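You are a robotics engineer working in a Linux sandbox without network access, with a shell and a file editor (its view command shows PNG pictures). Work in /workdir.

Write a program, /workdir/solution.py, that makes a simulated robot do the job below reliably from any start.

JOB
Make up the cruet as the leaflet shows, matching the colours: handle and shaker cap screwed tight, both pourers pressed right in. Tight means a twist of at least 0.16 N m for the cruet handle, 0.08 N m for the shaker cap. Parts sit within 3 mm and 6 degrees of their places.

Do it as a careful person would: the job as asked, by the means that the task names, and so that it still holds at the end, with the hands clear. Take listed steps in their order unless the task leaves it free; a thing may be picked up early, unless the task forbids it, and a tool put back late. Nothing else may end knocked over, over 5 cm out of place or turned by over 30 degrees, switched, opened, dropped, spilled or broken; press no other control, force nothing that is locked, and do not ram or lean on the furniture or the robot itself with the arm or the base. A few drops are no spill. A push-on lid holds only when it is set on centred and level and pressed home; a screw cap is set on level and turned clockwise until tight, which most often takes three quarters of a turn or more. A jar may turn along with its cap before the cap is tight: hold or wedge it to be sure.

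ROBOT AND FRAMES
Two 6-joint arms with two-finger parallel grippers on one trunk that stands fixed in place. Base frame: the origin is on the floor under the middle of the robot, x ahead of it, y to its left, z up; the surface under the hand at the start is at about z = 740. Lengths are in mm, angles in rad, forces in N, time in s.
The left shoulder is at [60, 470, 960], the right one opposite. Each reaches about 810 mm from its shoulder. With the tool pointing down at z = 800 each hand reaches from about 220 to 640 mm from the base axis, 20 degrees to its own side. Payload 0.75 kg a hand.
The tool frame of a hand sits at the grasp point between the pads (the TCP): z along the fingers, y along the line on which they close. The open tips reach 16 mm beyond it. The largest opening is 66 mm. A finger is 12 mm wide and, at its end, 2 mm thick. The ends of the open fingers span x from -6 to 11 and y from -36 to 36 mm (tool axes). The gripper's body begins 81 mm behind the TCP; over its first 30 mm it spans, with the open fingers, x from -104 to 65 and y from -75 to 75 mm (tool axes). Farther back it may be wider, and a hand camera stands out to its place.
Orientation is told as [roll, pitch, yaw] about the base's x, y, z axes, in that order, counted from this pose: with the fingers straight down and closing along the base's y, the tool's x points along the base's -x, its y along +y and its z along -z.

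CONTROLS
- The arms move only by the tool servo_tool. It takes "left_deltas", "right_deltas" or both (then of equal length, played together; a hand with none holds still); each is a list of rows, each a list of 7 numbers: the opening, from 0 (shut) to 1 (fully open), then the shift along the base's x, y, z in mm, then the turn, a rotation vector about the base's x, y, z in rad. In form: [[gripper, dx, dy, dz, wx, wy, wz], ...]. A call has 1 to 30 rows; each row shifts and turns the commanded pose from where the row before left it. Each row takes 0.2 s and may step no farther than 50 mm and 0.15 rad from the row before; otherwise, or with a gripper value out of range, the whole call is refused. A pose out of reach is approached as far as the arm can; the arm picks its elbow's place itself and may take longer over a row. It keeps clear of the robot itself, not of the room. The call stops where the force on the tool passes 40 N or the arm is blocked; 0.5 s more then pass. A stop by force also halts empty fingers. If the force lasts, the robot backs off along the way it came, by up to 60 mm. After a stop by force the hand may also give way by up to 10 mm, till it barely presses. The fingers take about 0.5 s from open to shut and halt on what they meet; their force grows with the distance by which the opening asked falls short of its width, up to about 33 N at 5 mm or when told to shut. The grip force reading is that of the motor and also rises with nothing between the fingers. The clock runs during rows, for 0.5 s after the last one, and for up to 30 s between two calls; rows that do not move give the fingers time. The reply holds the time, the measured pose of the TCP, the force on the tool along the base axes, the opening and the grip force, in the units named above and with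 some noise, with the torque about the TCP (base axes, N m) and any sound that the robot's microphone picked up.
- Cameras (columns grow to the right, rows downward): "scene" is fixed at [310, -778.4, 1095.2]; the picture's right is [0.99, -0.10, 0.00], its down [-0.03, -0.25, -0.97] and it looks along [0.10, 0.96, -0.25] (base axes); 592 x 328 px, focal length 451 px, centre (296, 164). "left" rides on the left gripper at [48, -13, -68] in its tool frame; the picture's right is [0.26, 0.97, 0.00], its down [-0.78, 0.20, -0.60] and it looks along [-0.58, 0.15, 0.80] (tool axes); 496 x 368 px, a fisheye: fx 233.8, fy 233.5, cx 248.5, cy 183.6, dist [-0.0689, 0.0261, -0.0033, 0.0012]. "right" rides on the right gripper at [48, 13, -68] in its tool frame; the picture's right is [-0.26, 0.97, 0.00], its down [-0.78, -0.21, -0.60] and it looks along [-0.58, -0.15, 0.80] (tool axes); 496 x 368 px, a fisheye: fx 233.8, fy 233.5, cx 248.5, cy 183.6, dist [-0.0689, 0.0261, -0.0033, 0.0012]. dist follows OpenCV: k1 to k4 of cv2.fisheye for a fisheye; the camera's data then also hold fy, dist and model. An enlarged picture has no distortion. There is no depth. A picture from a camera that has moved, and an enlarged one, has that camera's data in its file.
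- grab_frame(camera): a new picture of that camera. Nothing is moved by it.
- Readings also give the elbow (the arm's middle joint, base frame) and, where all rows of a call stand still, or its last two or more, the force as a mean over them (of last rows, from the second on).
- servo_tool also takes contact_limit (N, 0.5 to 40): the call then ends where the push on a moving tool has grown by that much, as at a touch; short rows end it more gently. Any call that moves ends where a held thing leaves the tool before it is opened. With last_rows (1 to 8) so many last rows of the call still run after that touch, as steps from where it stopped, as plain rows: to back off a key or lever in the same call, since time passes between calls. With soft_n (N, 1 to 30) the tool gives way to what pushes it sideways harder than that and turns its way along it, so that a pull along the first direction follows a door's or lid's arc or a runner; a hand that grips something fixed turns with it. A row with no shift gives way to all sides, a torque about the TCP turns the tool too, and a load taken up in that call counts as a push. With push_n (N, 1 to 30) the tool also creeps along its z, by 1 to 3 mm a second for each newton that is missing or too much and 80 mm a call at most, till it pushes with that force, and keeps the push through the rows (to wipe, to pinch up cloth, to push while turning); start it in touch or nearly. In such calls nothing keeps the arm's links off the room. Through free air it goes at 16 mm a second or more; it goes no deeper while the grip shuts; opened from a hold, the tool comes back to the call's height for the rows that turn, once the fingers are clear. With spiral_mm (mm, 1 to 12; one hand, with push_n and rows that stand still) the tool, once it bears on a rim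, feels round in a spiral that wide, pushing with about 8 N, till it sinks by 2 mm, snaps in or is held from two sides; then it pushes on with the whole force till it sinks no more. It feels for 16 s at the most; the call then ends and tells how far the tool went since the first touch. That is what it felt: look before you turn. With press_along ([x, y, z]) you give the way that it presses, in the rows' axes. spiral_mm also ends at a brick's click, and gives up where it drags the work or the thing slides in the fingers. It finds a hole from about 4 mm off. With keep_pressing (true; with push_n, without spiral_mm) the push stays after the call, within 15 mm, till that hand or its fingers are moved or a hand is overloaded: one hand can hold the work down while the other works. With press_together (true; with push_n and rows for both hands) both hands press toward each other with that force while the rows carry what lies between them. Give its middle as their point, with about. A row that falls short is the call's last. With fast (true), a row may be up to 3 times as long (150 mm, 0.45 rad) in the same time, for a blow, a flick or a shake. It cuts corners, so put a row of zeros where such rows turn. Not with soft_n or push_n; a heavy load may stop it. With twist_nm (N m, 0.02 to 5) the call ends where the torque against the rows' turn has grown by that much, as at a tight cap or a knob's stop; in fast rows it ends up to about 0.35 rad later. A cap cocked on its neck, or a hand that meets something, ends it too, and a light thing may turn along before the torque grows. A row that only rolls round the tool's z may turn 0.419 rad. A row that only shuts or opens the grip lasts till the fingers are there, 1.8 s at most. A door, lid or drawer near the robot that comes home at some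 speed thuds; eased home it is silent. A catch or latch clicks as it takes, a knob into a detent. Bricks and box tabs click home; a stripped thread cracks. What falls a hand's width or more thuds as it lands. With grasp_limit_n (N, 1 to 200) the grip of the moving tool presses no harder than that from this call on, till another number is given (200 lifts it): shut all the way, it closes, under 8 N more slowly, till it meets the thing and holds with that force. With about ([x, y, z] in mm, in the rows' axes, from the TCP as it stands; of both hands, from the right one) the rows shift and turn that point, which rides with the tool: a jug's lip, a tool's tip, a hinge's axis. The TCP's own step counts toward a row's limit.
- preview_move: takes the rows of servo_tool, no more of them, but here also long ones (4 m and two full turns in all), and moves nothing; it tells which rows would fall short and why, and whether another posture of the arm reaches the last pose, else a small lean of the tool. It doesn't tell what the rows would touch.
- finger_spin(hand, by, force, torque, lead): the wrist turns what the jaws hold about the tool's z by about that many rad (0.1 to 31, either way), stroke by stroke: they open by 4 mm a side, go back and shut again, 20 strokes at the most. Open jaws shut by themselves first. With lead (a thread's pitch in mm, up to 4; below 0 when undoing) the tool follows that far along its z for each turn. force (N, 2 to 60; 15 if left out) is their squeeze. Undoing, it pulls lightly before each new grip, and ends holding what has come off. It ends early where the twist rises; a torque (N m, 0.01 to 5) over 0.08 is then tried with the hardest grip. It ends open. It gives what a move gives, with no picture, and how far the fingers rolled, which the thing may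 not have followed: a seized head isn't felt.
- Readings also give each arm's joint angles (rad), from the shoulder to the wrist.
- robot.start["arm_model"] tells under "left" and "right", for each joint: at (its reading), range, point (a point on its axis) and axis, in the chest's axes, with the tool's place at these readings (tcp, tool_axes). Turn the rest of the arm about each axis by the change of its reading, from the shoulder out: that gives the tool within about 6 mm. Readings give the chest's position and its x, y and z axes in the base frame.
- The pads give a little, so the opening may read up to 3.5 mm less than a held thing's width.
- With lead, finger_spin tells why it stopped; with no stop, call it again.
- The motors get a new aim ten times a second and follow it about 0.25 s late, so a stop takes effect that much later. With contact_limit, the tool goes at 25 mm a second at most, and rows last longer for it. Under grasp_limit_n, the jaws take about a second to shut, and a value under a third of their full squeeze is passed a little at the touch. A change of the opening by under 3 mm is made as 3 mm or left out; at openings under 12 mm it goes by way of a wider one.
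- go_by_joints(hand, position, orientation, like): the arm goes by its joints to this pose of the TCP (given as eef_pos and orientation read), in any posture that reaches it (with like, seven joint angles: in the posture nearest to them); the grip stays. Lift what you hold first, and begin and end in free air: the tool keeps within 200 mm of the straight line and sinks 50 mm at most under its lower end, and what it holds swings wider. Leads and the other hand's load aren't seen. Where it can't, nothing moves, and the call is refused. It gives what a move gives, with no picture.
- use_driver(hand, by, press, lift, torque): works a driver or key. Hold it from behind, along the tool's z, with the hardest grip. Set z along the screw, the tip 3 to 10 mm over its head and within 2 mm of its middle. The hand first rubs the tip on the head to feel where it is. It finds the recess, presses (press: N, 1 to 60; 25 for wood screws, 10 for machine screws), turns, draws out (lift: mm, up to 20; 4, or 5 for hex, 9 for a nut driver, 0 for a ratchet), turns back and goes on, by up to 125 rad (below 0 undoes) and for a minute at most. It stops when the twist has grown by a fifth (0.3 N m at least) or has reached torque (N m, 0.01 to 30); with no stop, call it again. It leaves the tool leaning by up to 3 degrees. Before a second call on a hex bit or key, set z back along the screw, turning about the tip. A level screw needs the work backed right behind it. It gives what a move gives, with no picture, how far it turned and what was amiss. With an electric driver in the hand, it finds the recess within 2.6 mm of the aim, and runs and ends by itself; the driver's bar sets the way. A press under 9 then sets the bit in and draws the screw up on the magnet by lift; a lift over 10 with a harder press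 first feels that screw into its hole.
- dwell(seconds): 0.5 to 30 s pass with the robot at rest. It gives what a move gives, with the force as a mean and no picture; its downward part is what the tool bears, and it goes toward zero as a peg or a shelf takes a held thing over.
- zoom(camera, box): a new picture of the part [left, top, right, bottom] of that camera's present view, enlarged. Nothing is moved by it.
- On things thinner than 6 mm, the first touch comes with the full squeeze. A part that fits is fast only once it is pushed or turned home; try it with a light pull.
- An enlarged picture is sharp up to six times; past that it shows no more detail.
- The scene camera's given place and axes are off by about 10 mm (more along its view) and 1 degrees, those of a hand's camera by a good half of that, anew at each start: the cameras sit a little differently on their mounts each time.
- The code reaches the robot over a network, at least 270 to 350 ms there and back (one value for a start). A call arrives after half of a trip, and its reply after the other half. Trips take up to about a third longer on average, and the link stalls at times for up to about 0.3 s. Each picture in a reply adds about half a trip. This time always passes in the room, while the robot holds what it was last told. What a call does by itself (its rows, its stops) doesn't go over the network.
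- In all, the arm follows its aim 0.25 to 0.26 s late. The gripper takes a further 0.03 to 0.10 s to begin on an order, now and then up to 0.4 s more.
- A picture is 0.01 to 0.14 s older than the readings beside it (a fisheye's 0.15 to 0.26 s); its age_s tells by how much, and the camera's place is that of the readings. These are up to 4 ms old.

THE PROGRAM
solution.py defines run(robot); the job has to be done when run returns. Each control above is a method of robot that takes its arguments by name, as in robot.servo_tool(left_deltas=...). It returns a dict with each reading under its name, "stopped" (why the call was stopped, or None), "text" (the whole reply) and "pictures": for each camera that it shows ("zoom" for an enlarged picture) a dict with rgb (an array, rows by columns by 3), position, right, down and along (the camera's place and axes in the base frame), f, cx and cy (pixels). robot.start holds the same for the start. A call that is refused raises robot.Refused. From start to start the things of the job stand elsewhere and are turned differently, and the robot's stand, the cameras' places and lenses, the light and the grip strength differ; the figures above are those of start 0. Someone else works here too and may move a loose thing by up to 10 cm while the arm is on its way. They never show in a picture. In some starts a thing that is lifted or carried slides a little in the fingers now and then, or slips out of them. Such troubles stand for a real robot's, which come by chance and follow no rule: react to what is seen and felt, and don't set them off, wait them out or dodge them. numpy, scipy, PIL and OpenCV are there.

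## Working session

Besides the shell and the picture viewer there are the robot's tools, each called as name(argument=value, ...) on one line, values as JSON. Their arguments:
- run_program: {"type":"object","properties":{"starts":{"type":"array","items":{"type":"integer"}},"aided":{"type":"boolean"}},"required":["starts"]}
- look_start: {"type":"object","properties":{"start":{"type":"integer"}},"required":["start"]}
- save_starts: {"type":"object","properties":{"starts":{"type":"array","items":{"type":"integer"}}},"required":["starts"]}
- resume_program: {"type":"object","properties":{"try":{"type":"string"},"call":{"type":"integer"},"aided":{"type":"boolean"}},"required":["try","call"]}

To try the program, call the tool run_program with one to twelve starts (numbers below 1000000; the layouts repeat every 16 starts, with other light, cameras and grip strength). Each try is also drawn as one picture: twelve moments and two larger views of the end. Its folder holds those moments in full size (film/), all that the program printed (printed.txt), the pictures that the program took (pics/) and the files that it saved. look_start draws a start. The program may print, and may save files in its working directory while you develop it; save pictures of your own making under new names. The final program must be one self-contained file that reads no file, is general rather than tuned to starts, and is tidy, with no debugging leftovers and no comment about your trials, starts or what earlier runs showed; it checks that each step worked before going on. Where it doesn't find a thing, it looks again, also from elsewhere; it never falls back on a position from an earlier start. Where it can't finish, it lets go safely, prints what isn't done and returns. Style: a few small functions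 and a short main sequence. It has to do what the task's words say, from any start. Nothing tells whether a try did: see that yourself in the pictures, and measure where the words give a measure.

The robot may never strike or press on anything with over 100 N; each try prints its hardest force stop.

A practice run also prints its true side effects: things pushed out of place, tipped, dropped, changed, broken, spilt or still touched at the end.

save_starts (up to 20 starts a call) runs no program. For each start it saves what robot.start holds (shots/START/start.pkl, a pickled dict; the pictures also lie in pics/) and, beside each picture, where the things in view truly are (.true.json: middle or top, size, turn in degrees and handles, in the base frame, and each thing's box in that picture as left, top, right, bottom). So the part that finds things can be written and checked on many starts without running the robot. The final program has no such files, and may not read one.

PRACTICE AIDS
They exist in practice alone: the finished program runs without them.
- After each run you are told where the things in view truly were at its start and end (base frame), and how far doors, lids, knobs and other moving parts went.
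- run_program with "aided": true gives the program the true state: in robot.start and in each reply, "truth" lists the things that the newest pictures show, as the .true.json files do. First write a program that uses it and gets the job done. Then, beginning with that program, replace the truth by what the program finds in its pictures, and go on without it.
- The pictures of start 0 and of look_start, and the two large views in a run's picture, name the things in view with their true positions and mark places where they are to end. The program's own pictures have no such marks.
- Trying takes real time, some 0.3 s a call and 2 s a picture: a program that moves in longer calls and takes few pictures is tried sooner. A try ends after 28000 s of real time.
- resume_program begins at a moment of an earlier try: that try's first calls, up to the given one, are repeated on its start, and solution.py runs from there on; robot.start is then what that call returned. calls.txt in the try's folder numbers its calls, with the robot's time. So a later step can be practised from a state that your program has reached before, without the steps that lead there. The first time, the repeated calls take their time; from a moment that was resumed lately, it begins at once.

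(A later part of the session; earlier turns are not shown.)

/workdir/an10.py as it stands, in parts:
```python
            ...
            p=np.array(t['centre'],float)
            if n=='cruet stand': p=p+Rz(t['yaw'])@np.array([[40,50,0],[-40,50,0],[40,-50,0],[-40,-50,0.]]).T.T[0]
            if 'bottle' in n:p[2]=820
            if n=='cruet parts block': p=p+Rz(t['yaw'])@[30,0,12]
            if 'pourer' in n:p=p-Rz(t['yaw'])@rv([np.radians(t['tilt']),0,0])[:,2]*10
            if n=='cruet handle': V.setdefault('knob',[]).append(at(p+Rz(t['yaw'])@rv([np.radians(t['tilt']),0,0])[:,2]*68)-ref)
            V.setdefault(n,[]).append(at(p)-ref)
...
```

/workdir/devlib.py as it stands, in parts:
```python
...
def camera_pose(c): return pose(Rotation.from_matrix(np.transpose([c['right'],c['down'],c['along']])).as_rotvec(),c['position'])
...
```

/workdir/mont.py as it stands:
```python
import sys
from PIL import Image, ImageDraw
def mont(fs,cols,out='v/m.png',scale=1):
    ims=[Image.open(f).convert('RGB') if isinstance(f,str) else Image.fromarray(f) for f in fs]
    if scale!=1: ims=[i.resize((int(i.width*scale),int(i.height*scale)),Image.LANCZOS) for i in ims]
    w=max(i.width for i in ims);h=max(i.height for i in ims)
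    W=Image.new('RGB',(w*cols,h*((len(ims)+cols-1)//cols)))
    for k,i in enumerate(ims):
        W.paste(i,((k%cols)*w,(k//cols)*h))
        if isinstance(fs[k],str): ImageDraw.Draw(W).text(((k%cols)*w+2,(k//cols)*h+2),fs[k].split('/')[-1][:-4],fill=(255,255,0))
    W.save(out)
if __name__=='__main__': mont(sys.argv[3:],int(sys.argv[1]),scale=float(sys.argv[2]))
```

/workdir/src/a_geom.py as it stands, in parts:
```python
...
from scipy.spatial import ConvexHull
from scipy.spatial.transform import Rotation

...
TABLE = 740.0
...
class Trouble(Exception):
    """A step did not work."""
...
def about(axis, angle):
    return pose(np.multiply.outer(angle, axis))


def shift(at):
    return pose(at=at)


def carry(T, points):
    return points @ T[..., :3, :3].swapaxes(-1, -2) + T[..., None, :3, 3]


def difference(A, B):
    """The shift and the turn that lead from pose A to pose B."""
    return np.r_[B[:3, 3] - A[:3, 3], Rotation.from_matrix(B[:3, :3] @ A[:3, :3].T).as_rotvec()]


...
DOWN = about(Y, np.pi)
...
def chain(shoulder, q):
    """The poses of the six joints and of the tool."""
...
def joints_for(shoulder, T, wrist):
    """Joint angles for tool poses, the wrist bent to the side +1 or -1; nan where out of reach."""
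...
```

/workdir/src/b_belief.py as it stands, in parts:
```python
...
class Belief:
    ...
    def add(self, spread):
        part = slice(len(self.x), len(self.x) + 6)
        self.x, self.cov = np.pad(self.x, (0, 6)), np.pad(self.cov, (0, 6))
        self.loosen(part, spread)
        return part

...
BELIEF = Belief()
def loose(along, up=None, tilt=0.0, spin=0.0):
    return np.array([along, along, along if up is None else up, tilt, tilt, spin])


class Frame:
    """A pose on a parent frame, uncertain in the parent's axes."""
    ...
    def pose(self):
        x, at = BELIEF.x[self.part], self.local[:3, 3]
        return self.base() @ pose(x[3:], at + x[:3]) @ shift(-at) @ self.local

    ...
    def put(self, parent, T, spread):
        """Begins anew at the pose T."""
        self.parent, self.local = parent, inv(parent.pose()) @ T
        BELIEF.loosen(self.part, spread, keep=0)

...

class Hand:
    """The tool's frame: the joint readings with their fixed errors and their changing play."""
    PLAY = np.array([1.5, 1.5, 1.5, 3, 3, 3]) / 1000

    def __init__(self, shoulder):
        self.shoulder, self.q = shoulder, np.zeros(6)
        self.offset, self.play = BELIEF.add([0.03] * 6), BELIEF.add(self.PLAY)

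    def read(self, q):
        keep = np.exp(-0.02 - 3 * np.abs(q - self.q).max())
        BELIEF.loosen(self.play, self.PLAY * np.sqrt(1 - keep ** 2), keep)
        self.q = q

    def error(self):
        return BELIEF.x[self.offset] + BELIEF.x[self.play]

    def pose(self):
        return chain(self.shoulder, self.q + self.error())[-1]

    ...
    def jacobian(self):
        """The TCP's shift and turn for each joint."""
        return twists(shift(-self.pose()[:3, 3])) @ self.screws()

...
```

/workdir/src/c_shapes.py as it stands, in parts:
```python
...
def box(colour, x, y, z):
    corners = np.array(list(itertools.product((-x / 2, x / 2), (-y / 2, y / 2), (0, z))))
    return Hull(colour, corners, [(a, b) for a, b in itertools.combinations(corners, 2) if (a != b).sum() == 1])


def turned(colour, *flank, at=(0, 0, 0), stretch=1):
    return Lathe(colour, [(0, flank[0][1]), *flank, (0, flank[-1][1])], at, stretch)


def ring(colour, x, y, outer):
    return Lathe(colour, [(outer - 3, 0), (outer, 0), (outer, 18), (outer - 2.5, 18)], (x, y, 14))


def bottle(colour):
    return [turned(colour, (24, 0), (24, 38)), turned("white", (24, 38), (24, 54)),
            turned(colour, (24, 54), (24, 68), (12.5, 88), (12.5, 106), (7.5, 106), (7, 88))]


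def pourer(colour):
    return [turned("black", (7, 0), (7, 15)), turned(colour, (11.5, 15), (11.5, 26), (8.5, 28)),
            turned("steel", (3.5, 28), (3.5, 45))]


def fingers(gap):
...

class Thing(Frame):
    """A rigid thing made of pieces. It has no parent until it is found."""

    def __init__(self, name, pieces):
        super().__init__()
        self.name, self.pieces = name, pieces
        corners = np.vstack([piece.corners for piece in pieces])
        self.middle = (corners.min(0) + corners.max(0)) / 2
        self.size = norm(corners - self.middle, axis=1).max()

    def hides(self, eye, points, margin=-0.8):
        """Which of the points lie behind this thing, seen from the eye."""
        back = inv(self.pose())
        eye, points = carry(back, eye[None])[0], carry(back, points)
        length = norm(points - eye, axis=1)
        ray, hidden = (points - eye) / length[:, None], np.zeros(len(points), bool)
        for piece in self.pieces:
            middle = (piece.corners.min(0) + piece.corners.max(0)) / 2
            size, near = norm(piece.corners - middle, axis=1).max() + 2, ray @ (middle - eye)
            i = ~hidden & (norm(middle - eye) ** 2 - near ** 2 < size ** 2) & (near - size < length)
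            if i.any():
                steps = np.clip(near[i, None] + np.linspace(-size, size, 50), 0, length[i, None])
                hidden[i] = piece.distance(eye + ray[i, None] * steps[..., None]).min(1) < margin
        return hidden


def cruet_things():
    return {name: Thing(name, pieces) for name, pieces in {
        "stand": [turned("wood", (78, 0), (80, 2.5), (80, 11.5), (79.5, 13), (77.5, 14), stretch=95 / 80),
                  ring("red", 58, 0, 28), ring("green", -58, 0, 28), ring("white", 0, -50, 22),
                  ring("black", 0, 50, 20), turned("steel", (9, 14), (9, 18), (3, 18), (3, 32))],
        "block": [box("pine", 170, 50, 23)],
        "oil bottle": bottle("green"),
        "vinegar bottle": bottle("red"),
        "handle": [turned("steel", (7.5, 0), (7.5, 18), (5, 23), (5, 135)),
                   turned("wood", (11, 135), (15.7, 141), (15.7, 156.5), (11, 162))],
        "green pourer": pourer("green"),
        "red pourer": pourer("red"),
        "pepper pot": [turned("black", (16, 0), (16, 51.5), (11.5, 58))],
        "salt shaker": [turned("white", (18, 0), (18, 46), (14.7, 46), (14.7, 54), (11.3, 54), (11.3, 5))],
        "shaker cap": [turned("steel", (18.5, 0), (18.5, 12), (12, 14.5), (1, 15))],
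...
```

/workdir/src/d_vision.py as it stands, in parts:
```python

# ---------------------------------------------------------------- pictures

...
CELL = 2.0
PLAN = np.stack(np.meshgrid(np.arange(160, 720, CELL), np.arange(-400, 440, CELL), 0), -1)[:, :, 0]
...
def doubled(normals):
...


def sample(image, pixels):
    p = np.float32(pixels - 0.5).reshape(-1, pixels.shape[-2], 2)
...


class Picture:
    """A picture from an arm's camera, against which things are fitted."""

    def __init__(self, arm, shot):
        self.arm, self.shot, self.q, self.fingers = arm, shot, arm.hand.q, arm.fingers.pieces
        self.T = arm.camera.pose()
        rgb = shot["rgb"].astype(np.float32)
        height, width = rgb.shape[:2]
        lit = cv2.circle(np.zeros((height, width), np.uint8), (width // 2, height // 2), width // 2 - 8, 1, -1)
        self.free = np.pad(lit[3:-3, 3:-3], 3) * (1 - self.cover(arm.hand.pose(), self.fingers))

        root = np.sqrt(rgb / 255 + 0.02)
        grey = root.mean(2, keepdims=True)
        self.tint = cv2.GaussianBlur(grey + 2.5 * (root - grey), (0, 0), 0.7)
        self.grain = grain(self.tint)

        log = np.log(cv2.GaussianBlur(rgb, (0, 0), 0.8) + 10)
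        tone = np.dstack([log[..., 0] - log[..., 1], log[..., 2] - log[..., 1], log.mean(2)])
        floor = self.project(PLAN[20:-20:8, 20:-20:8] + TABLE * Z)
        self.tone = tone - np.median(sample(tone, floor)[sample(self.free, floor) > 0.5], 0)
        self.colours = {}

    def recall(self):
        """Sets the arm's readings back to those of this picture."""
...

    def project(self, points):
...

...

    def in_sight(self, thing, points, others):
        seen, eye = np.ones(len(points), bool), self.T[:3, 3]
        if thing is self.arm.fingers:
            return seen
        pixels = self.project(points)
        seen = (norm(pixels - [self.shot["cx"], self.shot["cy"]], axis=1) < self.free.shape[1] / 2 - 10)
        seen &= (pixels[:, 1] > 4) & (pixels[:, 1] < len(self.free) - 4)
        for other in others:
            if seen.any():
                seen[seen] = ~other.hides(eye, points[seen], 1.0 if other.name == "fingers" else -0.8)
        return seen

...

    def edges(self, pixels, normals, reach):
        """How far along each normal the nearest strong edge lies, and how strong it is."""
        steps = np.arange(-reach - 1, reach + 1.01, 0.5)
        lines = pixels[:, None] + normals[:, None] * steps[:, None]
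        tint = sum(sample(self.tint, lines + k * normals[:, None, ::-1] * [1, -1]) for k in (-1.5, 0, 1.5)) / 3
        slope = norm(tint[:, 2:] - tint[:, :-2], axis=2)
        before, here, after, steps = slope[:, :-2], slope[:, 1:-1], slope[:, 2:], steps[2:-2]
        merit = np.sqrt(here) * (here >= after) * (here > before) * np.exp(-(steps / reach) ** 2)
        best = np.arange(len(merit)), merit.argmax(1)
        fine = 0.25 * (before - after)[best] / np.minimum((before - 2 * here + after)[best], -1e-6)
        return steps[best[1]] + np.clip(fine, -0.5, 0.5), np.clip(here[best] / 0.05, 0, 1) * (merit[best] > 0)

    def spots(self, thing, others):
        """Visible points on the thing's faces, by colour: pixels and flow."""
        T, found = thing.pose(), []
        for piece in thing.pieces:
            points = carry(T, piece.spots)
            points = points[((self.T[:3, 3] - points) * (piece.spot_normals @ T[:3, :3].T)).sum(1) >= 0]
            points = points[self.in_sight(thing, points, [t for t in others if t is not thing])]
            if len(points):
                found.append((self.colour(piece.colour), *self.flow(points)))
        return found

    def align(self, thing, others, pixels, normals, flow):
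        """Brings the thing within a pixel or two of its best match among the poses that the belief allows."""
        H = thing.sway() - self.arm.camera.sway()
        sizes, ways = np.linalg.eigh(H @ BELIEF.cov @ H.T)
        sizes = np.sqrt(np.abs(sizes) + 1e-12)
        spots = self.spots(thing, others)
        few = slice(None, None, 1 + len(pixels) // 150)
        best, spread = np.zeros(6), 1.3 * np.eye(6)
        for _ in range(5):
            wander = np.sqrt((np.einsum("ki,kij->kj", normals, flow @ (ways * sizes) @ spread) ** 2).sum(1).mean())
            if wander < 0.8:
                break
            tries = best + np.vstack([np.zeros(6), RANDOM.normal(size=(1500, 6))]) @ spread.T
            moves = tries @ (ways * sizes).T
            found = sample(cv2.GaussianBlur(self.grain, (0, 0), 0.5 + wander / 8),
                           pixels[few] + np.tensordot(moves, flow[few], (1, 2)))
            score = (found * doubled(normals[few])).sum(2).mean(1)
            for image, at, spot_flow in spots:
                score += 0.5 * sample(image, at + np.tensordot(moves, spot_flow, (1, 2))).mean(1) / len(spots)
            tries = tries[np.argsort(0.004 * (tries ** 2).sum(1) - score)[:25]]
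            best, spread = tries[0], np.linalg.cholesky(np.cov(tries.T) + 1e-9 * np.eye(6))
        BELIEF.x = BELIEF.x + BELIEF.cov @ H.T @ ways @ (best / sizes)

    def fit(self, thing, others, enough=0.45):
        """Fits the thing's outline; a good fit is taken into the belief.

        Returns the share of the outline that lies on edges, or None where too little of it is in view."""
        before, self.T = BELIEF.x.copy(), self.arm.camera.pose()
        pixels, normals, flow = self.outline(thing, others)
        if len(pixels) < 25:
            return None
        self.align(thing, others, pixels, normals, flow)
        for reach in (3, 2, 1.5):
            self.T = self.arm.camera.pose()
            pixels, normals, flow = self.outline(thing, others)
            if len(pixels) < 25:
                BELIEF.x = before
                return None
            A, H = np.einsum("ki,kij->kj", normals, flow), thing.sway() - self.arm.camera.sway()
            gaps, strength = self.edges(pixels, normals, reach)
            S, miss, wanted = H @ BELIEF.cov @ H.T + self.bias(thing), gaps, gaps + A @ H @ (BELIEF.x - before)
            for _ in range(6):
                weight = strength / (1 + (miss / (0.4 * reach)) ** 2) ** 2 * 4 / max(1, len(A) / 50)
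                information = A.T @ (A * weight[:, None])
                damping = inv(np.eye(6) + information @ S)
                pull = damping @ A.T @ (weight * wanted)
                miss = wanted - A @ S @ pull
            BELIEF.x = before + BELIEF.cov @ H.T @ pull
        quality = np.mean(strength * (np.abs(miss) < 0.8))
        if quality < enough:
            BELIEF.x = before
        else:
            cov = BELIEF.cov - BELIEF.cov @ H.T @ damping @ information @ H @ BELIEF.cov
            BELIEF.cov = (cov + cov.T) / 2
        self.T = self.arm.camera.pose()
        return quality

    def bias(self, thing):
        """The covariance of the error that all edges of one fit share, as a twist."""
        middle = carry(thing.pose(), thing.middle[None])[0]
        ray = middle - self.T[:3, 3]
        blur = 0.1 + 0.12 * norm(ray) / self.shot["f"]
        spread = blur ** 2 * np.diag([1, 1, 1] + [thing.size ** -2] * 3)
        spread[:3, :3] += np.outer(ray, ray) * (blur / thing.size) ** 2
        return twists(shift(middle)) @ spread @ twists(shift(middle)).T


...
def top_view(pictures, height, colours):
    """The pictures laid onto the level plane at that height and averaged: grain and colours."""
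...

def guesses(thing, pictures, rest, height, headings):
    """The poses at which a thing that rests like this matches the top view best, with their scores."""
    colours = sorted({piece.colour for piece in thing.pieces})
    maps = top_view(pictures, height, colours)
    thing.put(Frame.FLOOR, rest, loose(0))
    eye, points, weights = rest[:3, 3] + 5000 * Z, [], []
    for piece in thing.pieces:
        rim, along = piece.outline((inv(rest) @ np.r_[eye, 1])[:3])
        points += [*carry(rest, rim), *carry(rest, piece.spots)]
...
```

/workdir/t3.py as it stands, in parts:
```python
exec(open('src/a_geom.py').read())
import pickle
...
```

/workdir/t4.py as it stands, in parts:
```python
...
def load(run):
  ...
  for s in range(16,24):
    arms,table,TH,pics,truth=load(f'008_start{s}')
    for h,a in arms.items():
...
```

```bash
cd /workdir; cat > t7.py <<'E'
__name__='x';exec(open('t4.py').read())
# test error models: batch fit of camera poses (from truth-anchored fits) against the joint model
from scipy.optimize import least_squares
data=[]
for s in range(16,24):
    arms,table,TH,pics,truth=load(f'008_start{s}');BELIEF.cov[table.part,table.part]=0
    Hand.PLAY=np.array([4,4,4,8,8,8])/1000
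    for h,a in arms.items():
        P=[p for p in pics if p.arm is a]
        Picture(a,dict(P[0].shot,rgb=np.mean([p.shot['rgb'] for p in P],0))).fit(a.fingers,[])
    use=[n for n in TH if abs(truth[n][2,2])>.9]
    for n in use: TH[n].put(table,truth[n],loose(.4,.1,0,.007))
    for rep in range(2):
      out={'left':[],'right':[]}
      for p in pics:
        p.recall();oth=[p.arm.fingers]+[TH[n] for n in use]
        for n in use: p.fit(TH[n],oth)
        out[p.arm.name].append((p.q,p.arm.camera.pose()@inv(inv(p.arm.hand.pose())@p.arm.camera.pose()),camera_pose(p.shot)@inv(p.arm.mount)))
    for h in out: data.append((s,h,out[h]))
    Hand.PLAY=np.array([1.5,1.5,1.5,3,3,3])/1000
pickle.dump(data,open('t7.pkl','wb'))
E
python3 t7.py; cat > t8.py <<'E'
exec(open('devlib.py').read())
np.set_printoptions(linewidth=200,suppress=True)
data=pickle.load(open('t7.pkl','rb'));D=[]
for s,h,o in data:
    sh=np.array([60,470 if h=='left' else -470,960.])
    e=np.array([joints_for(sh,T,1)-joints_for(sh,R,1) for q,T,R in o])*1000
    e*=[1,1,1,1,1,1] if h=='left' else [-1,1,1,-1,1,-1]
    D.append(e)
D=np.array(D);print('mean offset',D.mean((0,1)).round(1),'sd',D.mean(1).std(0).round(1))
R=D-D.mean(1,keepdims=True);print('per pose mean\n',R.mean(0).round(1));print('per pose sd\n',R.std(0).round(1))
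print(np.array([q for q,T,R in data[0][2]]).round(2))
print(R[:,:,1].round(0).T)
E
python3 t8.py
```

```text
mean offset [-5.5  1.7 -5.9 19.9  9.  17.3] sd [16.9  9.4 12.6 38.7 23.8 25.6]
per pose mean
 [[ 0.6  0.3  1.  -0.5 -2.   0.7]
 [-0.3 -0.2  2.4 -0.4 -4.4  0.3]
 [-0.6  3.1 -4.5  0.4  1.5  1.1]
 [-0.2  0.7 -2.1  2.6  3.1 -3.3]
 [-0.2 -2.7  1.4 -1.8  2.7  1.6]
 [ 0.8 -1.3  1.8 -0.4 -0.8 -0.4]]
per pose sd
 [[1.6 1.6 1.3 1.9 2.3 1.9]
 [1.1 1.9 2.6 1.6 1.  1.8]
 [1.2 1.1 2.6 1.8 2.3 1.6]
 [2.3 2.7 1.7 2.4 1.9 2.9]
 [1.5 2.1 2.5 2.2 2.5 1.7]
 [1.2 1.3 2.3 3.4 2.3 1.7]]
[[-1.    0.3   1.39 -0.    1.47 -0.65]
 [-0.94  0.61  0.94  0.09  1.48 -0.59]
 [-0.76  0.48  1.2   0.15  1.28 -0.61]
 [-0.4   0.03  1.84 -0.3   1.1   1.03]
 [-0.79 -0.33  2.29  0.08  0.68 -0.14]
 [-0.89  0.    1.74 -0.11  1.56 -0.7 ]]
[[-0.  1.  1.  1.  2.  3. -1.  1. -1.  2. -2.  3. -3. -1. -0. -0.]
 [-2.  1.  1.  2.  0.  1. -1.  2. -2.  0. -1.  1. -5.  2. -2.  0.]
 [ 1.  4.  1.  2.  2.  4.  3.  4.  3.  4.  4.  4.  3.  3.  3.  4.]
 [ 3. -4. -0.  1. -2. -0.  3. -3.  5. -2.  3. -1.  6.  1.  3.  0.]
 [-1. -4. -1. -4. -0. -6. -3. -3. -3. -4. -0. -6.  3. -3. -3. -4.]
 [-0.  2. -2. -2. -2. -1. -1. -1. -2. -0. -4. -1. -3. -2. -1. -0.]]
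```

```bash
cd /workdir; python3 - <<'E'
s=open('src/b_belief.py').read()
s=s.replace("np.array([1.5, 1.5, 1.5, 3, 3, 3]) / 1000","np.array([2, 2, 2.5, 3, 3, 3]) / 1000")
s=s.replace('''class Hand:
''','''FLOOR = Frame(None, shift(TABLE * Z), loose(0, 3))


class Hand:
''')
open('src/b_belief.py','w').write(s)

s=open('src/c_shapes.py').read()
a=s.index('class Thing')
s=s[:a]+'''class Thing(Frame):
    """A rigid thing made of pieces. It has no parent until it is found.

    rests: the ways it may be found, each (pose over the table, height of its clearest features, step of
    the headings to try); grips: where the fingers may take it, each (height, width)."""

    def __init__(self, name, pieces, rests=(), grips=()):
        super().__init__()
        self.name, self.pieces, self.rests, self.grips = name, pieces, rests, grips
        corners = np.vstack([piece.corners for piece in pieces])
        self.middle = (corners.min(0) + corners.max(0)) / 2
        self.size = norm(corners - self.middle, axis=1).max()
        self.skin = np.vstack([corners[::3]] + [piece.spots for piece in pieces])

    def centre(self):
        return carry(self.pose(), self.middle[None])[0]

    def distance(self, points):
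        points = carry(inv(self.pose()), points)
        found = norm(points - self.middle, axis=-1) - self.size
        near = found < 70
        found[near] = np.min([piece.distance(points[near]) for piece in self.pieces], 0)
        return found

    def hides(self, eye, points):
        """Which of the points lie behind this thing, seen from the eye."""
        back = inv(self.pose())
        eye, points = carry(back, eye[None])[0], carry(back, points)
        length = norm(points - eye, axis=1)
        ray, hidden = (points - eye) / length[:, None], np.zeros(len(points), bool)
        for piece in self.pieces:
            middle = (piece.corners.min(0) + piece.corners.max(0)) / 2
            size, near = norm(piece.corners - middle, axis=1).max() + 2, ray @ (middle - eye)
            i = ~hidden & (norm(middle - eye) ** 2 - near ** 2 < size ** 2) & (near - size < length)
            if i.any():
                steps = np.clip(near[i, None] + np.linspace(-size, size, 50), 0, length[i, None])
                depth = piece.distance(eye + ray[i, None] * steps[..., None]).min(1)
                hidden[i] = depth < (1 if self.name == "fingers" else -0.8)
        return hidden


class Balls:
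    """An arm's room, as balls."""

    def __init__(self, centres, radii):
        self.centres, self.radii = centres, radii

    def distance(self, points):
        return (cdist(points.reshape(-1, 3), self.centres) - self.radii).min(1).reshape(points.shape[:-1])

    def hides(self, eye, points):
        rays, centres = points - eye, self.centres - eye
        share = np.clip(rays @ centres.T / (rays ** 2).sum(1)[:, None], 0, 1)
        return (norm(rays[:, None] * share[..., None] - centres, axis=2) < self.radii).any(1)


def standing(features, foot=0, step=360):
    return shift(foot * Z), features, step


def lying(foot, step, rise=0.0):
    return shift(foot * Z) @ about(Y, np.pi / 2 - rise), foot + 3, step


STAND = Thing("stand", [turned("wood", (78, 0), (80, 2.5), (80, 11.5), (79.5, 13), (77.5, 14), stretch=95 / 80),
                        ring("red", 58, 0, 28), ring("green", -58, 0, 28), ring("white", 0, -50, 22),
                        ring("black", 0, 50, 20), turned("steel", (9, 14), (9, 18), (3, 18), (3, 32))],
              [standing(23, step=10)])
BLOCK = Thing("parts block", [box("pine", 170, 50, 23)], [standing(23, step=5)])
OIL, VINEGAR = [Thing(name, bottle(colour), [standing(75), lying(24, 10)], [(100, 25)])
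                for name, colour in (("oil bottle", "green"), ("vinegar bottle", "red"))]
SHAKER = Thing("salt shaker", [turned("white", (18, 0), (18, 46), (14.7, 46), (14.7, 54), (11.3, 54), (11.3, 5))],
               [standing(52), lying(18, 12)], [(39, 36)])
CAP = Thing("shaker cap", [turned("steel", (18.5, 0), (18.5, 12), (12, 14.5), (1, 15))], [standing(11)], [(11, 37)])
PEPPER = Thing("pepper pot", [turned("black", (16, 0), (16, 51.5), (11.5, 58))],
               [standing(52), lying(16, 12)], [(44, 32)])
HANDLE = Thing("handle", [turned("steel", (7.5, 0), (7.5, 18), (5, 23), (5, 135)),
                          turned("wood", (11, 135), (15.7, 141), (15.7, 156.5), (11, 162))],
               [standing(155, foot=5), lying(7.5, 5, rise=0.055)], [(151, 31)])
GREEN_POURER, RED_POURER = [Thing(colour + " pourer", pourer(colour), [standing(33, foot=8), lying(11.5, 12)], [(22, 23)])
                            for colour in ("green", "red")]
THINGS = [STAND, BLOCK, OIL, VINEGAR, SHAKER, CAP, PEPPER, HANDLE, GREEN_POURER, RED_POURER]
ARMS = []


def known(*but):
    return [thing for thing in THINGS if thing.parent and thing not in but]
'''
open('src/c_shapes.py','w').write(s)

s=open('src/a_geom.py').read()
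s=s.replace("from scipy.spatial.transform","from scipy.spatial.distance import cdist\nfrom scipy.spatial.transform")
open('src/a_geom.py','w').write(s)

s=open('src/d_vision.py').read()
s=s.replace('''        self.T = arm.camera.pose()
        rgb =''','''        self.T, self.screens = arm.camera.pose(), [arm.fingers, arm.other().balls()]
        rgb =''')
a=s.index('    def in_sight');b=s.index('    def edges')
s=s[:a]+'''    def in_sight(self, thing, points, screens):
        if thing is self.arm.fingers:
            return np.ones(len(points), bool)
        pixels = self.project(points)
        seen = norm(pixels - [self.shot["cx"], self.shot["cy"]], axis=1) < self.free.shape[1] / 2 - 10
        seen &= (pixels[:, 1] > 4) & (pixels[:, 1] < len(self.free) - 4)
        for screen in self.screens + screens:
            if seen.any():
                seen[seen] = ~screen.hides(self.T[:3, 3], points[seen])
        return seen

    def outline(self, thing):
        """The thing's visible edge points: their pixels, normals and flow."""
        T = thing.pose()
        eye = (inv(T) @ self.T[:, 3])[:3]
        points, along = map(np.vstack, zip(*[piece.outline(eye) for piece in thing.pieces]))
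        points, along = carry(T, points), along @ T[:3, :3].T
        seen = self.in_sight(thing, points, known())
        pixels, flow = self.flow(points[seen])
        normals = np.einsum("kij,kj->ki", flow[..., :3], along[seen])[:, ::-1] * [1, -1]
        return pixels, normals / (norm(normals, axis=1)[:, None] + 1e-9), flow

'''+s[b:]
s=s.replace("def spots(self, thing, others)","def spots(self, thing)").replace("[t for t in others if t is not thing]","known(thing)")
s=s.replace("def align(self, thing, others, pixels","def align(self, thing, pixels").replace("self.spots(thing, others)","self.spots(thing)")
s=s.replace("def fit(self, thing, others, enough","def fit(self, thing, enough").replace("self.outline(thing, others)","self.outline(thing)").replace("self.align(thing, others,","self.align(thing,")
s=s.replace('''        middle = carry(thing.pose(), thing.middle[None])[0]
        ray = middle - self.T[:3, 3]''','''        middle = thing.centre()
        ray = middle - self.T[:3, 3]''')
a=s.index('def guesses')
s=s[:a]+'''def template(thing, height, colours):
    """The thing's edges and colours near that height, seen from above: points and a weight for each map."""
    T, points, weights = thing.pose(), [], []
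    eye = T[:3, 3] + 5000 * Z
    for piece in thing.pieces:
        rim, along = piece.outline(carry(inv(T), eye[None])[0])
        points += [rim, piece.spots]
        weights += [np.pad(-doubled(along @ T[:2, :3].T), ((0, 0), (0, len(colours)))),
                    np.tile(np.r_[0, 0, [c == piece.colour for c in colours]], (len(piece.spots), 1))]
    points, weights = carry(T, np.vstack(points)), np.vstack(weights)
    use = (np.abs(points[:, 2] - height) < 14) & ~(thing.hides(eye, points) & weights[:, :2].any(1))
    points, weights = points[use], weights[use]
    return points, weights / np.r_[[weights[:, :2].any(1).sum()] * 2, weights[:, 2:].sum(0)].clip(1)


def guesses(thing, pictures, rest, height, step):
    """The free places where a thing that rests like this matches the top view best: (score, pose)."""
    colours = sorted({piece.colour for piece in thing.pieces} - {"steel", "white"})
    rest, height = FLOOR.pose() @ rest, FLOOR.pose()[2, 3] + height
    thing.put(FLOOR, rest, loose(0))
    maps, (points, weights) = top_view(pictures, height, colours), template(thing, height, colours)
    middle = points.mean(0) * [1, 1, 0]
    half = int(norm(points[:, :2] - middle[:2], axis=1).max() / CELL) + 2
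    headings, scores = np.radians(np.arange(0, 360, step)), []
    for heading in headings:
        cells = np.round(carry(about(Z, heading), points - middle) / CELL).astype(int) + half
        kernel = np.zeros((2 * half + 1, 2 * half + 1, maps.shape[2]), np.float32)
        spun = np.c_[weights[:, :2] @ about(Z, 2 * heading)[:2, :2].T, weights[:, 2:]]
        np.add.at(kernel, (cells[:, 1], cells[:, 0]), spun)
        match = [cv2.filter2D(maps[..., k], -1, kernel[..., k], borderType=cv2.BORDER_CONSTANT)
                 for k in range(maps.shape[2])]
        scores.append((match[0] + match[1] + 0.1).clip(0)
                      * np.prod([(m + 0.02).clip(0) ** len(colours) ** -0.5 for m in match[2:]], 0))
    best, which = np.max(scores, 0), np.argmax(scores, 0)
    peaks = np.argwhere((best == cv2.dilate(best, np.ones((11, 11)))) & (best > 0.3 * best.max()))
    found = [(best[i, j], shift(PLAN[i, j]) @ about(Z, headings[which[i, j]]) @ shift(-middle) @ rest)
             for i, j in peaks[np.argsort(-best[tuple(peaks.T)])[:25]]]
    return [(score, T) for score, T in found if possible(thing, T)]


def possible(thing, T):
    """Whether the thing could rest there: inside nothing else, and raised only in the block."""
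    if T[2, 2] > 0.9 and T[2, 3] > FLOOR.pose()[2, 3] + 2:
        return BLOCK.parent and BLOCK.distance(T[None, :3, 3])[0] < 0
    return all((other.distance(carry(T, thing.skin)) < -1).mean() < 0.1 for other in known(thing))


def fit_at(thing, T, pictures):
    """Puts the thing at about that pose and fits it to the pictures; returns how well it fits."""
    slack = 0.01 if T[2, 2] > 0.9 else 0.03
    thing.put(FLOOR, T, loose(5 if known(thing) else 20, 20 * slack, slack, 3 / thing.size))
    qualities = []
    for picture in sorted(pictures, key=lambda picture: norm(picture.T[:3, 3] - thing.centre())):
        picture.recall()
        qualities.append(picture.fit(thing))
    qualities = [quality for quality in qualities if quality is not None]
    return sum(qualities) / (len(qualities) + 0.15)


def find(thing, pictures):
    """Searches the pictures for the thing; tells whether it was found."""
    found = sorted([guess for rest in thing.rests for guess in guesses(thing, pictures, *rest)], key=lambda g: -g[0])
    x, cov, trials = BELIEF.x, BELIEF.cov, [(0, 0, None)]
    for score, T in found[:4]:
        if score > 0.4 * found[0][0]:
            BELIEF.x, BELIEF.cov = x.copy(), cov.copy()
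            quality = fit_at(thing, T, pictures)
            trials.append((quality + 0.3 * score / found[0][0], quality, T))
    BELIEF.x, BELIEF.cov = x, cov
    _, quality, T = max(trials, key=lambda trial: trial[0])
    DEBUG('find', thing.name, [round(float(g[0]), 2) for g in found[:4]], [round(float(t[1]), 2) for t in trials[1:]])
    thing.parent = None
    if quality > 0.48:
        fit_at(thing, T, pictures)
    for arm in ARMS:
        arm.read()
    return quality > 0.48
'''
open('src/d_vision.py','w').write(s)
E
cat > src/e_arm.py <<'E'

# ---------------------------------------------------------------- the arms

OPEN = 66.0
GRIP_POINT = np.array([3.5, 0, 10])
FRICTION = np.array([6, 13, 7, 3.5, 4, 6]) / 1000  # how far each joint trails its aim, in rad
SAG = np.array([0, 17, 10, 0, 2, 0]) / 1000
STIFFNESS = np.array([43, 265, 227, 10.4, 37, 10.4]) * 1000  # N mm per rad
BODY = np.array([*itertools.product((-10, 10), np.linspace(-62, 62, 7), [-91], [13]),
                 (-85, 10, -118, 20), (-85, -10, -118, 20), (-62, 10, -130, 17), (-62, -10, -130, 17),
                 (-35, 0, -125, 18), (56, 13, -77, 15), (35, 13, -84, 9),
                 (0, 0, -120, 27), (0, 0, -150, 32), (0, 0, -180, 38), (0, 0, -205, 38)])
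FINGER = np.array([(x, 1 + 0.25 * s, 16 - s, 1 + 0.15 * s) for s in (1, 5, 10, 17, 26, 38, 52, 68, 85)
                   for x in np.linspace(-0.2 * s, 7 + 0.1 * s + 0.1 * s * (50 < s < 70), 3)])


class Arm:
    def __init__(self, robot, name, side):
        self.robot, self.name, self.side, self.reply = robot, name, side, robot.start
        self.hand, self.signs = Hand(np.array([60, 470 * side, 960])), np.array([-side, 1, 1, -side, 1, -side])
        self.mount = inv(self.told_pose()) @ camera_pose(robot.start["pictures"][name])
        self.camera = Frame(self.hand, self.mount, loose(5, 5, 0.01, 0.01))
        self.fingers = Thing("fingers", fingers(OPEN))
        self.fingers.parent, self.opening = self.hand, OPEN
        self.read()
        self.aim, self.lean, self.load = self.hand.q - SAG, np.zeros(6), np.zeros(6)

    def other(self):
        return next(arm for arm in ARMS if arm is not self)

    def held(self):
        return next((thing for thing in THINGS if thing.parent is self.hand), None)

    def told(self, what):
        return np.array(self.reply[f"{self.name}_{what}"])

    def told_pose(self):
        return pose(Rotation.from_euler("xyz", self.told("orientation")).as_rotvec(), self.told("eef_pos")) @ DOWN

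    def read(self):
        """Takes in the last readings. The tool's pose refines the coarser joint readings."""
        self.hand.read(np.delete(self.told("joint angles"), 2) * self.signs)
        scale = np.array([1, 1, 1, 300, 300, 300])
        miss = difference(chain(self.hand.shoulder, self.hand.q)[-1], self.told_pose()) * scale
        self.hand.q = self.hand.q + np.linalg.lstsq(self.hand.jacobian() * scale[:, None], miss, rcond=0.03)[0]
        self.gap = float(self.told("finger_gap"))
        self.fingers.pieces = fingers(self.gap)

    def call(self, control, **arguments):
        reply = getattr(self.robot, control)(**arguments)
        for arm in ARMS:
            arm.reply = reply
            arm.read()
        return reply["stopped"]

    def picture(self):
        return Picture(self, self.robot.grab_frame(camera=self.name)["pictures"][self.name])

    def joints(self):
        return self.hand.q + self.hand.error()

    def joints_for(self, T, wrist=None):
        return joints_for(self.hand.shoulder, T, np.sign(self.joints()[4]) if wrist is None else wrist)

    def balls(self, q=None, gap=None):
        """The room that hand and forearm take; the farther from the TCP, the more is allowed for error."""
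        frames = chain(self.hand.shoulder, self.joints() if q is None else q)
        finger = FINGER + [0, (self.gap if gap is None else gap) / 2, 0, 0]
        hand = np.vstack([finger, finger * [1, -1, 1, 1], BODY * [1, -self.side, 1, 1]])
        forearm = carry(frames[2], np.outer(np.arange(0, 270, 33), Z))
        return Balls(np.concatenate([carry(frames[-1], hand[:, :3]), forearm], -2),
                     np.r_[hand[:, 3] + 0.04 * np.abs(hand[:, 2] - 16).clip(0, 150), [42] * 9])

    def swing(self, q):
        """Goes to the joint angles through free air."""
        way = np.clip((q - self.joints()) / 0.01, -1, 1)
        self.aim, self.lean, self.load = q - self.hand.error() - SAG + FRICTION * way, way, np.zeros(6)
        T = chain(self.hand.shoulder, self.aim)[-1] @ DOWN
        return self.call("go_by_joints", hand=self.name, position=T[:3, 3].tolist(),
                         orientation=Rotation.from_matrix(T[:3, :3]).as_euler("xyz").tolist(),
                         like=np.insert(self.aim * self.signs, 2, 0).tolist())

    def follow(self, path, push=0.0, **limits):
        """Moves through the joint angles, allowing for friction, and builds up a downward push on the way."""
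        if np.isnan(path).any():
            raise Trouble("out of reach")
        start, q, lean, aims = self.hand.q, self.joints(), self.lean, [self.aim]
        load = -push * self.hand.jacobian()[2] / STIFFNESS
        for goal in path:
            after = np.clip(lean + (goal - q) / 0.002, -1, 1)
            aims.append(aims[-1] + goal - q + FRICTION * (after - lean) + (load - self.load) / len(path))
            q, lean = goal, after
        poses = chain(self.hand.shoulder, np.array(aims))[-1]
        rows = []
        for step in map(difference, poses, poses[1:]):
            count = int(max(norm(step[:3]) / 45, norm(step[3:]) / 0.14)) + 1
            rows += [[self.opening / OPEN, *(step / count).tolist()]] * count
        for first in range(0, len(rows), 30):
            stopped = self.call("servo_tool", **{self.name + "_deltas": rows[first:first + 30]}, **limits)
            if stopped:
                break
        moved = self.hand.q - start
        slack = np.clip(self.lean + (aims[-1] - self.aim - moved - load + self.load) / FRICTION, -1, 1)
        self.aim, self.lean, self.load = aims[-1], np.where(np.abs(moved) > 0.004, lean, slack), load
        return stopped

    def line(self, T, step=12, **options):
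        """Moves the tool straight to the pose."""
        here = self.hand.pose()
        way = difference(here, T)
        count = int(max(norm(way[:3]) / step, norm(way[3:]) / 0.08)) + 1
        share = np.linspace(0, 1, count + 1)[1:, None]
        poses = pose(share * way[3:], here[:3, 3] + share * way[:3]) @ shift(-here[:3, 3]) @ here
        return self.follow(self.joints_for(poses), **options)

    def reach(self, T, within=1.0, point=GRIP_POINT, step=12):
        """Moves straight to the pose, then corrects until that point of the tool is there."""
        for _ in range(5):
            if self.line(T, step):
                raise Trouble("the hand met something")
            miss = (carry(T, point[None]) - carry(self.hand.pose(), point[None]))[0]
            DEBUG('  reach', self.name, miss.round(1), (1000 * (self.joints_for(T) - self.joints())).round(1))
            if norm(miss * [1, 1, 0.6]) < within:
                break

    def grip(self, opening, force=200):
        self.opening = float(np.clip(opening, 0, OPEN))
        rows = [[self.opening / OPEN, 0, 0, 0, 0, 0, 0]] * 2
        self.call("servo_tool", **{self.name + "_deltas": rows}, grasp_limit_n=force)
E
python3 - <<'E'
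s=open('/workdir/src/d_vision.py').read()
s=s.replace('''class Picture:''','''def camera_pose(shot):
    axes = np.transpose([shot["right"], shot["down"], shot["along"]])
    return pose(Rotation.from_matrix(axes).as_rotvec(), shot["position"])


class Picture:''')
open('/workdir/src/d_vision.py','w').write(s)
E
cat > devlib.py <<'E'
import pickle,time,sys,glob,os
def DEBUG(*a): print(*a)
def fresh():
    for f in sorted(glob.glob('/workdir/src/[a-y]_*.py')): exec(compile(open(f).read(),f,'exec'),globals())
fresh()
np.set_printoptions(linewidth=200,suppress=True)
from mont import mont
NAMES={'stand':'cruet stand','parts block':'cruet parts block','handle':'cruet handle'}
def true_centre(truth,t): return np.array(truth[NAMES.get(t.name,t.name)]['centre'])
def draw(pic,things=None,k=2):
    im=cv2.resize((255*(pic.shot['rgb']/255)**.7).astype(np.uint8),None,fx=k,fy=k,interpolation=cv2.INTER_CUBIC)
    for t in things or known():
        u,n,f=pic.outline(t)
        if len(u):
            g,s=pic.edges(u,n,1.5)
            for a,b,c in zip(u,g,s): cv2.circle(im,tuple((a*k).astype(int)),1 if k>1.6 else 0,(255,255,0) if abs(b)<.8 and c>.4 else (255,0,255),-1)
    return im
class Fake: pass
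def load(run):
    fresh();L=pickle.load(open(f'/workdir/runs/{run}/log.pkl','rb'));r=Fake();r.start=L[0][1]
    ARMS[:]=[Arm(r,'left',1),Arm(r,'right',-1)];pics=[];truth={}
    for l in L[1:]:
        if l[0]=='go':
            for a in ARMS: a.reply=l[3];a.read()
        else:
            pics.append(Picture(ARMS[l[1]=='right'],l[2]['pictures'][l[1]]));truth.update({t['name']:t for t in l[2]['truth']})
    return pics,truth
E
cat > t6.py <<'E'
exec(open('devlib.py').read())
for s in range(16,24):
    pics,truth=load(f'008_start{s}');t0=time.time();print('==',s)
    for a in ARMS:
        P=[p for p in pics if p.arm is a]
        Picture(a,dict(P[0].shot,rgb=np.mean([p.shot['rgb'] for p in P],0))).fit(a.fingers)
    assert any(find(STAND,[p]) for p in pics)
    for p in pics: p.recall();p.fit(STAND)
    for t in THINGS[1:]: find(t,pics)
    off=STAND.centre()-true_centre(truth,STAND)
    print(off.round(1),[t.parent and float(norm((t.centre()-off-true_centre(truth,t))[:2]).round(1)) for t in THINGS],round(time.time()-t0))
E
python3 t6.py
```

```text
== 16
find stand [0.06] [0.6]
find parts block [0.62, 0.36, 0.36, 0.23] [0.94, 0.95, 0.64]
find oil bottle [0.13, 0.05, 0.04, 0.04] [0.69]
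find vinegar bottle [0.14, 0.05, 0.04, 0.04] [0.69]
find salt shaker [0.82, 0.62, 0.44, 0.36] [0.7, 0.42, 0.36, 0.34]
find shaker cap [0.78, 0.58, 0.52, 0.51] [0.8, 0.41, 0.47, 0.4]
find pepper pot [0.24, 0.14, 0.14, 0.14] [0.72, 0.33, 0.39, 0.27]
find handle [0.24] [0.83]
find green pourer [0.1] [0.68]
find red pourer [0.09] [0.52]
[-0.2  3.3 -5.1] [0.0, 1.9, 2.0, 4.7, 2.6, 2.7, 5.7, 4.9, 5.2, 5.0] 23
== 17
find stand [0.07] [0.6]
find parts block [0.6, 0.37, 0.35, 0.23] [0.93, 0.58, 0.64]
find oil bottle [0.14, 0.05, 0.05, 0.05] [0.72]
find vinegar bottle [0.18, 0.05, 0.05, 0.04] [0.75]
find salt shaker [0.83, 0.51, 0.45, 0.42] [0.76, 0.4, 0.33, 0.32]
find shaker cap [0.8, 0.65, 0.6, 0.49] [0.82, 0.48, 0.45, 0.46]
find pepper pot [0.21, 0.21, 0.2, 0.19] [0.34, 0.37, 0.38, 0.41]
find handle [0.3, 0.12] [0.87, 0.33]
find green pourer [0.07, 0.02] [0.71]
find red pourer [0.11] [0.71]
[-3.   2.  -4.7] [0.0, 0.4, 1.8, 3.7, 1.7, 1.2, None, 3.2, 8.9, 9.8] 21
== 18
find stand [0.03, 0.01] [0.57]
find parts block [0.65, 0.4, 0.39, 0.27] [0.89, 0.58, 0.67, 0.66]
find oil bottle [0.13, 0.05, 0.05, 0.04] [0.66]
find vinegar bottle [0.12, 0.05, 0.05, 0.05] [0.73, 0.31, 0.25, 0.46]
find salt shaker [0.83, 0.65, 0.54, 0.44] [0.68, 0.35, 0.36, 0.34]
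find shaker cap [0.76, 0.68, 0.61, 0.57] [0.85, 0.49, 0.44, 0.32]
find pepper pot [0.3, 0.21, 0.21, 0.2] [0.68, 0.45, 0.36, 0.49]
find handle [0.31] [0.85]
find green pourer [0.1] [0.73]
find red pourer [0.07] [0.65]
[ 0.5  1.  -4.2] [0.0, 1.9, 2.9, 1.1, 2.7, 2.1, 2.5, 4.8, 11.1, 11.8] 23
== 19
find stand [0.03, 0.01, 0.01] [0.63]
find parts block [0.61, 0.38, 0.37, 0.24] [0.9, 0.62, 0.65]
find oil bottle [0.13, 0.05, 0.04, 0.04] [0.68]
find vinegar bottle [0.18, 0.06, 0.06, 0.05] [0.6]
find salt shaker [0.85, 0.52, 0.51, 0.43] [0.67, 0.35, 0.36, 0.31]
find shaker cap [0.68, 0.67, 0.58, 0.48] [0.77, 0.43, 0.43, 0.43]
find pepper pot [0.22, 0.2, 0.2, 0.2] [0.67, 0.35, 0.45, 0.42]
find handle [0.26, 0.11] [0.84, 0.25]
find green pourer [0.05] [0.65]
find red pourer [0.09] [0.56]
[ 4.7  0.2 -3.6] [0.0, 0.8, 1.2, 2.2, 1.4, 1.5, 2.4, 3.1, 9.7, 7.1] 21
== 20
find stand [0.06] [0.6]
find parts block [0.7, 0.44, 0.43, 0.3] [0.91, 0.91, 0.69, 0.65]
find oil bottle [0.13, 0.05, 0.04, 0.04] [0.62]
find vinegar bottle [0.16, 0.05, 0.05, 0.04] [0.55]
find salt shaker [0.81, 0.65, 0.35, 0.35] [0.59, 0.41, 0.28, 0.36]
find shaker cap [0.76, 0.54, 0.51, 0.48] [0.76, 0.46, 0.52, 0.39]
find pepper pot [0.25, 0.14, 0.14, 0.13] [0.66, 0.41, 0.34, 0.22]
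find handle [0.22, 0.12] [0.62, 0.34]
find green pourer [0.07] [0.68]
find red pourer [0.02, 0.02, 0.01, 0.01] [0.58, 0.4, 0.19, 0.18]
[ 0.4 -1.7 -6.1] [0.0, 1.9, 1.4, 2.6, 0.8, 0.9, 1.2, 2.3, 11.3, 10.1] 23
== 21
find stand [0.05] [0.61]
find parts block [0.56, 0.36, 0.32, 0.24] [0.92, 0.61, 0.92, 0.59]
find oil bottle [0.18, 0.06, 0.06, 0.06] [0.68]
find vinegar bottle [0.14, 0.06, 0.06, 0.04] [0.71, 0.29]
find salt shaker [0.82, 0.65, 0.49, 0.47] [0.67, 0.39, 0.35, 0.37]
find shaker cap [0.79, 0.61, 0.59, 0.49] [0.86, 0.37, 0.44, 0.35]
find pepper pot [0.3, 0.18, 0.18, 0.18] [0.77, 0.36, 0.42, 0.39]
find handle [0.31, 0.13] [0.84, 0.35]
find green pourer [0.02, 0.02, 0.01, 0.01] [0.72, 0.42, 0.4, 0.27]
find red pourer [0.06] [0.66]
[ 0.6  3.3 -4.8] [0.0, 2.3, 4.0, 3.5, 3.6, 2.7, 5.9, 4.2, 4.0, 12.7] 23
== 22
find stand [0.07] [0.64]
find parts block [0.64, 0.38, 0.35, 0.24] [0.89, 0.62, 0.71]
find oil bottle [0.13, 0.04, 0.04, 0.04] [0.71]
find vinegar bottle [0.21, 0.07, 0.04, 0.04] [0.65]
find salt shaker [0.83, 0.63, 0.45, 0.37] [0.71, 0.37, 0.38, 0.3]
find shaker cap [0.76, 0.56, 0.52, 0.5] [0.87, 0.44, 0.45, 0.44]
find pepper pot [0.29, 0.18, 0.16, 0.15] [0.73, 0.39, 0.37, 0.21]
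find handle [0.27] [0.84]
find green pourer [0.05, 0.02] [0.73]
find red pourer [0.1] [0.72]
[-7.9  1.1 -4.8] [0.0, 1.2, 2.3, 3.2, 2.0, 0.9, 2.1, 4.9, 10.8, 7.1] 21
== 23
find stand [0.03] [0.6]
find parts block [0.62, 0.39, 0.37, 0.27] [0.91, 0.64, 0.91, 0.61]
find oil bottle [0.13, 0.05, 0.05, 0.03] [0.64, 0.29]
find vinegar bottle [0.18, 0.05, 0.05, 0.04] [0.66]
find salt shaker [0.82, 0.74, 0.56, 0.42] [0.71, 0.34, 0.37, 0.34]
find shaker cap [0.8, 0.53, 0.51, 0.51] [0.84, 0.34, 0.46, 0.42]
find pepper pot [0.37, 0.21, 0.21, 0.2] [0.66, 0.47, 0.49, 0.43]
find handle [0.27, 0.13, 0.12] [0.83, 0.3, 0.31]
find green pourer [0.12] [0.71]
find red pourer [0.09] [0.63]
[-3.5  0.6 -5.9] [0.0, 1.8, 2.2, 2.7, 1.5, 1.2, 2.2, 3.9, 7.3, 5.9] 23
```

```bash
cd /workdir; python3 - <<'E'
s=open('src/d_vision.py').read()
a=s.index('def find(')
s=s[:a]+'''def find(thing, pictures):
    """Searches the pictures for the thing; tells whether it was found."""
    x, cov, trials = BELIEF.x, BELIEF.cov, [(0, None)]
    for rest in thing.rests:
        found = guesses(thing, pictures, *rest)[:4]
        for score, T in found:
            if score > 0.4 * found[0][0] and max(trials, key=lambda trial: trial[0])[0] < 0.62:
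                BELIEF.x, BELIEF.cov = x.copy(), cov.copy()
                trials.append((fit_at(thing, T, pictures), T))
        BELIEF.x, BELIEF.cov = x, cov
        quality, T = max(trials, key=lambda trial: trial[0])
        if quality > 0.55:
            break
    DEBUG('find', thing.name, [round(float(t[0]), 2) for t in trials[1:]])
    thing.parent = None
    if quality > 0.42:
        fit_at(thing, T, pictures)
    for arm in ARMS:
        arm.read()
    return quality > 0.42
'''
s=s.replace('''        quality = np.mean(strength * (np.abs(miss) < 0.8))
''','''        along_edge = (sample(self.grain, pixels + normals * gaps[:, None]) * doubled(normals)).sum(1) > 0.2
        quality = np.mean(np.sqrt(strength) * (np.abs(miss) < 0.8) * along_edge)
''')
open('src/d_vision.py','w').write(s)
E
sed 's/< 0.62:/< 1.62:/; s/quality > 0.55/quality > 1.55/' -i src/d_vision.py; python3 t6.py | grep -v -e block -e stand| awk '{ $1=""; print }' | paste - - - - - - - - - - | sed 's/ bottle//g;s/0\.//g;s/,//g'; sed 's/< 1.62:/< 0.62:/; s/quality > 1.55/quality > 0.55/' -i src/d_vision.py
```

```text
 16	 oil [67 2 21 24 16]	 vinegar [66 24 24 28 22]	 salt shaker [7 39 27 25 27 26 31 28]	 shaker cap [83 37 43 32]	 pepper pot [69 14 18 22 28 29 21 31]	 handle [74]	 green pourer [53]	 red pourer [44]	 1.8 -5.1] [0 1.2 1.8 4.1 2.2 2.3 5.2 4.8 5.3 4.6] 25
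 17	 oil [7 26 22 27 22]	 vinegar [74 19 21 25 21]	 salt shaker [74 34 25 22 23 27 31 31]	 shaker cap [79 35 33 34]	 pepper pot [72 34 25 25 35 34 35 37]	 handle [79 24 3]	 green pourer [56]	 red pourer [59]	 2.2 -5.1] [0 4 2.0 3.9 1.8 1.3 4.2 3.4 8.9 9.7] 25
 18	 oil [64 24 23 21 16]	 vinegar [68 4 25 18 17 26]	 salt shaker [67 33 27 23 25 38 24 33]	 shaker cap [84 42 32 26]	 pepper pot [67 26 2 27 4 32 43 34]	 handle [78]	 green pourer [54]	 red pourer [54]	 3 9 -4. ] [0 1.8 2.9 1.1 2.7 2.1 2.5 4.4 19 11.7] 26
 19	 oil [66 23 24 18 18]	 vinegar [57 19 18 17 22]	 salt shaker [65 26 31 23 25 27 23 32]	 shaker cap [75 38 32 35]	 pepper pot [63 28 24 23 32 41 37 46]	 handle [79 17]	 green pourer [52]	 red pourer [43]	 4.6 2 -3.5] [0 8 1.1 2.2 1.4 1.5 2.4 3.1 9.2 7.1] 30
 20	 oil [61 23 23 21 21]	 vinegar [53 18 23 23 21]	 salt shaker [58 38 18 26 33 27 29 27]	 shaker cap [74 35 39 29]	 pepper pot [65 23 2 37 28 21 19]	 handle [57 27 13]	 green pourer [49]	 red pourer [43 32 14 14]	 3 -1.9 -6.1] [0 1.9 1.5 2.7 8 1.5 1.4 2.4 11.3 9.9] 32
 21	 oil [65 19 22 22 23]	 vinegar [69 23 2 23 24]	 salt shaker [66 35 27 27 25 29]	 shaker cap [84 37 34 28]	 pepper pot [73 24 31 38 31 36 34 41]	 handle [77 28]	 green pourer [54 27 26 18 25]	 red pourer [56]	 6 3.3 -4.8] [0 2.3 4.0 3.5 3.6 2.7 5.9 4.2 4.0 12.7] 31
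 22	 oil [69 24 2 24 2]	 vinegar [63 28 14 27 19]	 salt shaker [7 34 29 17 27 28 28 26]	 shaker cap [82 42 33 37]	 pepper pot [72 27 33 35 16 28 2]	 handle [78]	 green pourer [52]	 red pourer [55]	 1.2 -4.8] [0 1.2 2.3 3.2 2.0 9 2.2 4.9 13 6.8] 29
 23	 oil [61 22 2 3 26]	 vinegar [63 19 24 21 25]	 salt shaker [71 31 28 23 31 26 31 38]	 shaker cap [81 34 36 39]	 pepper pot [65 42 45 34 36]	 handle [76 24]	 green pourer [57]	 red pourer [48]	 7 -5.8] [0 1.8 2.2 2.7 1.5 1.2 2.2 3.9 7.3 5.8] 29
```

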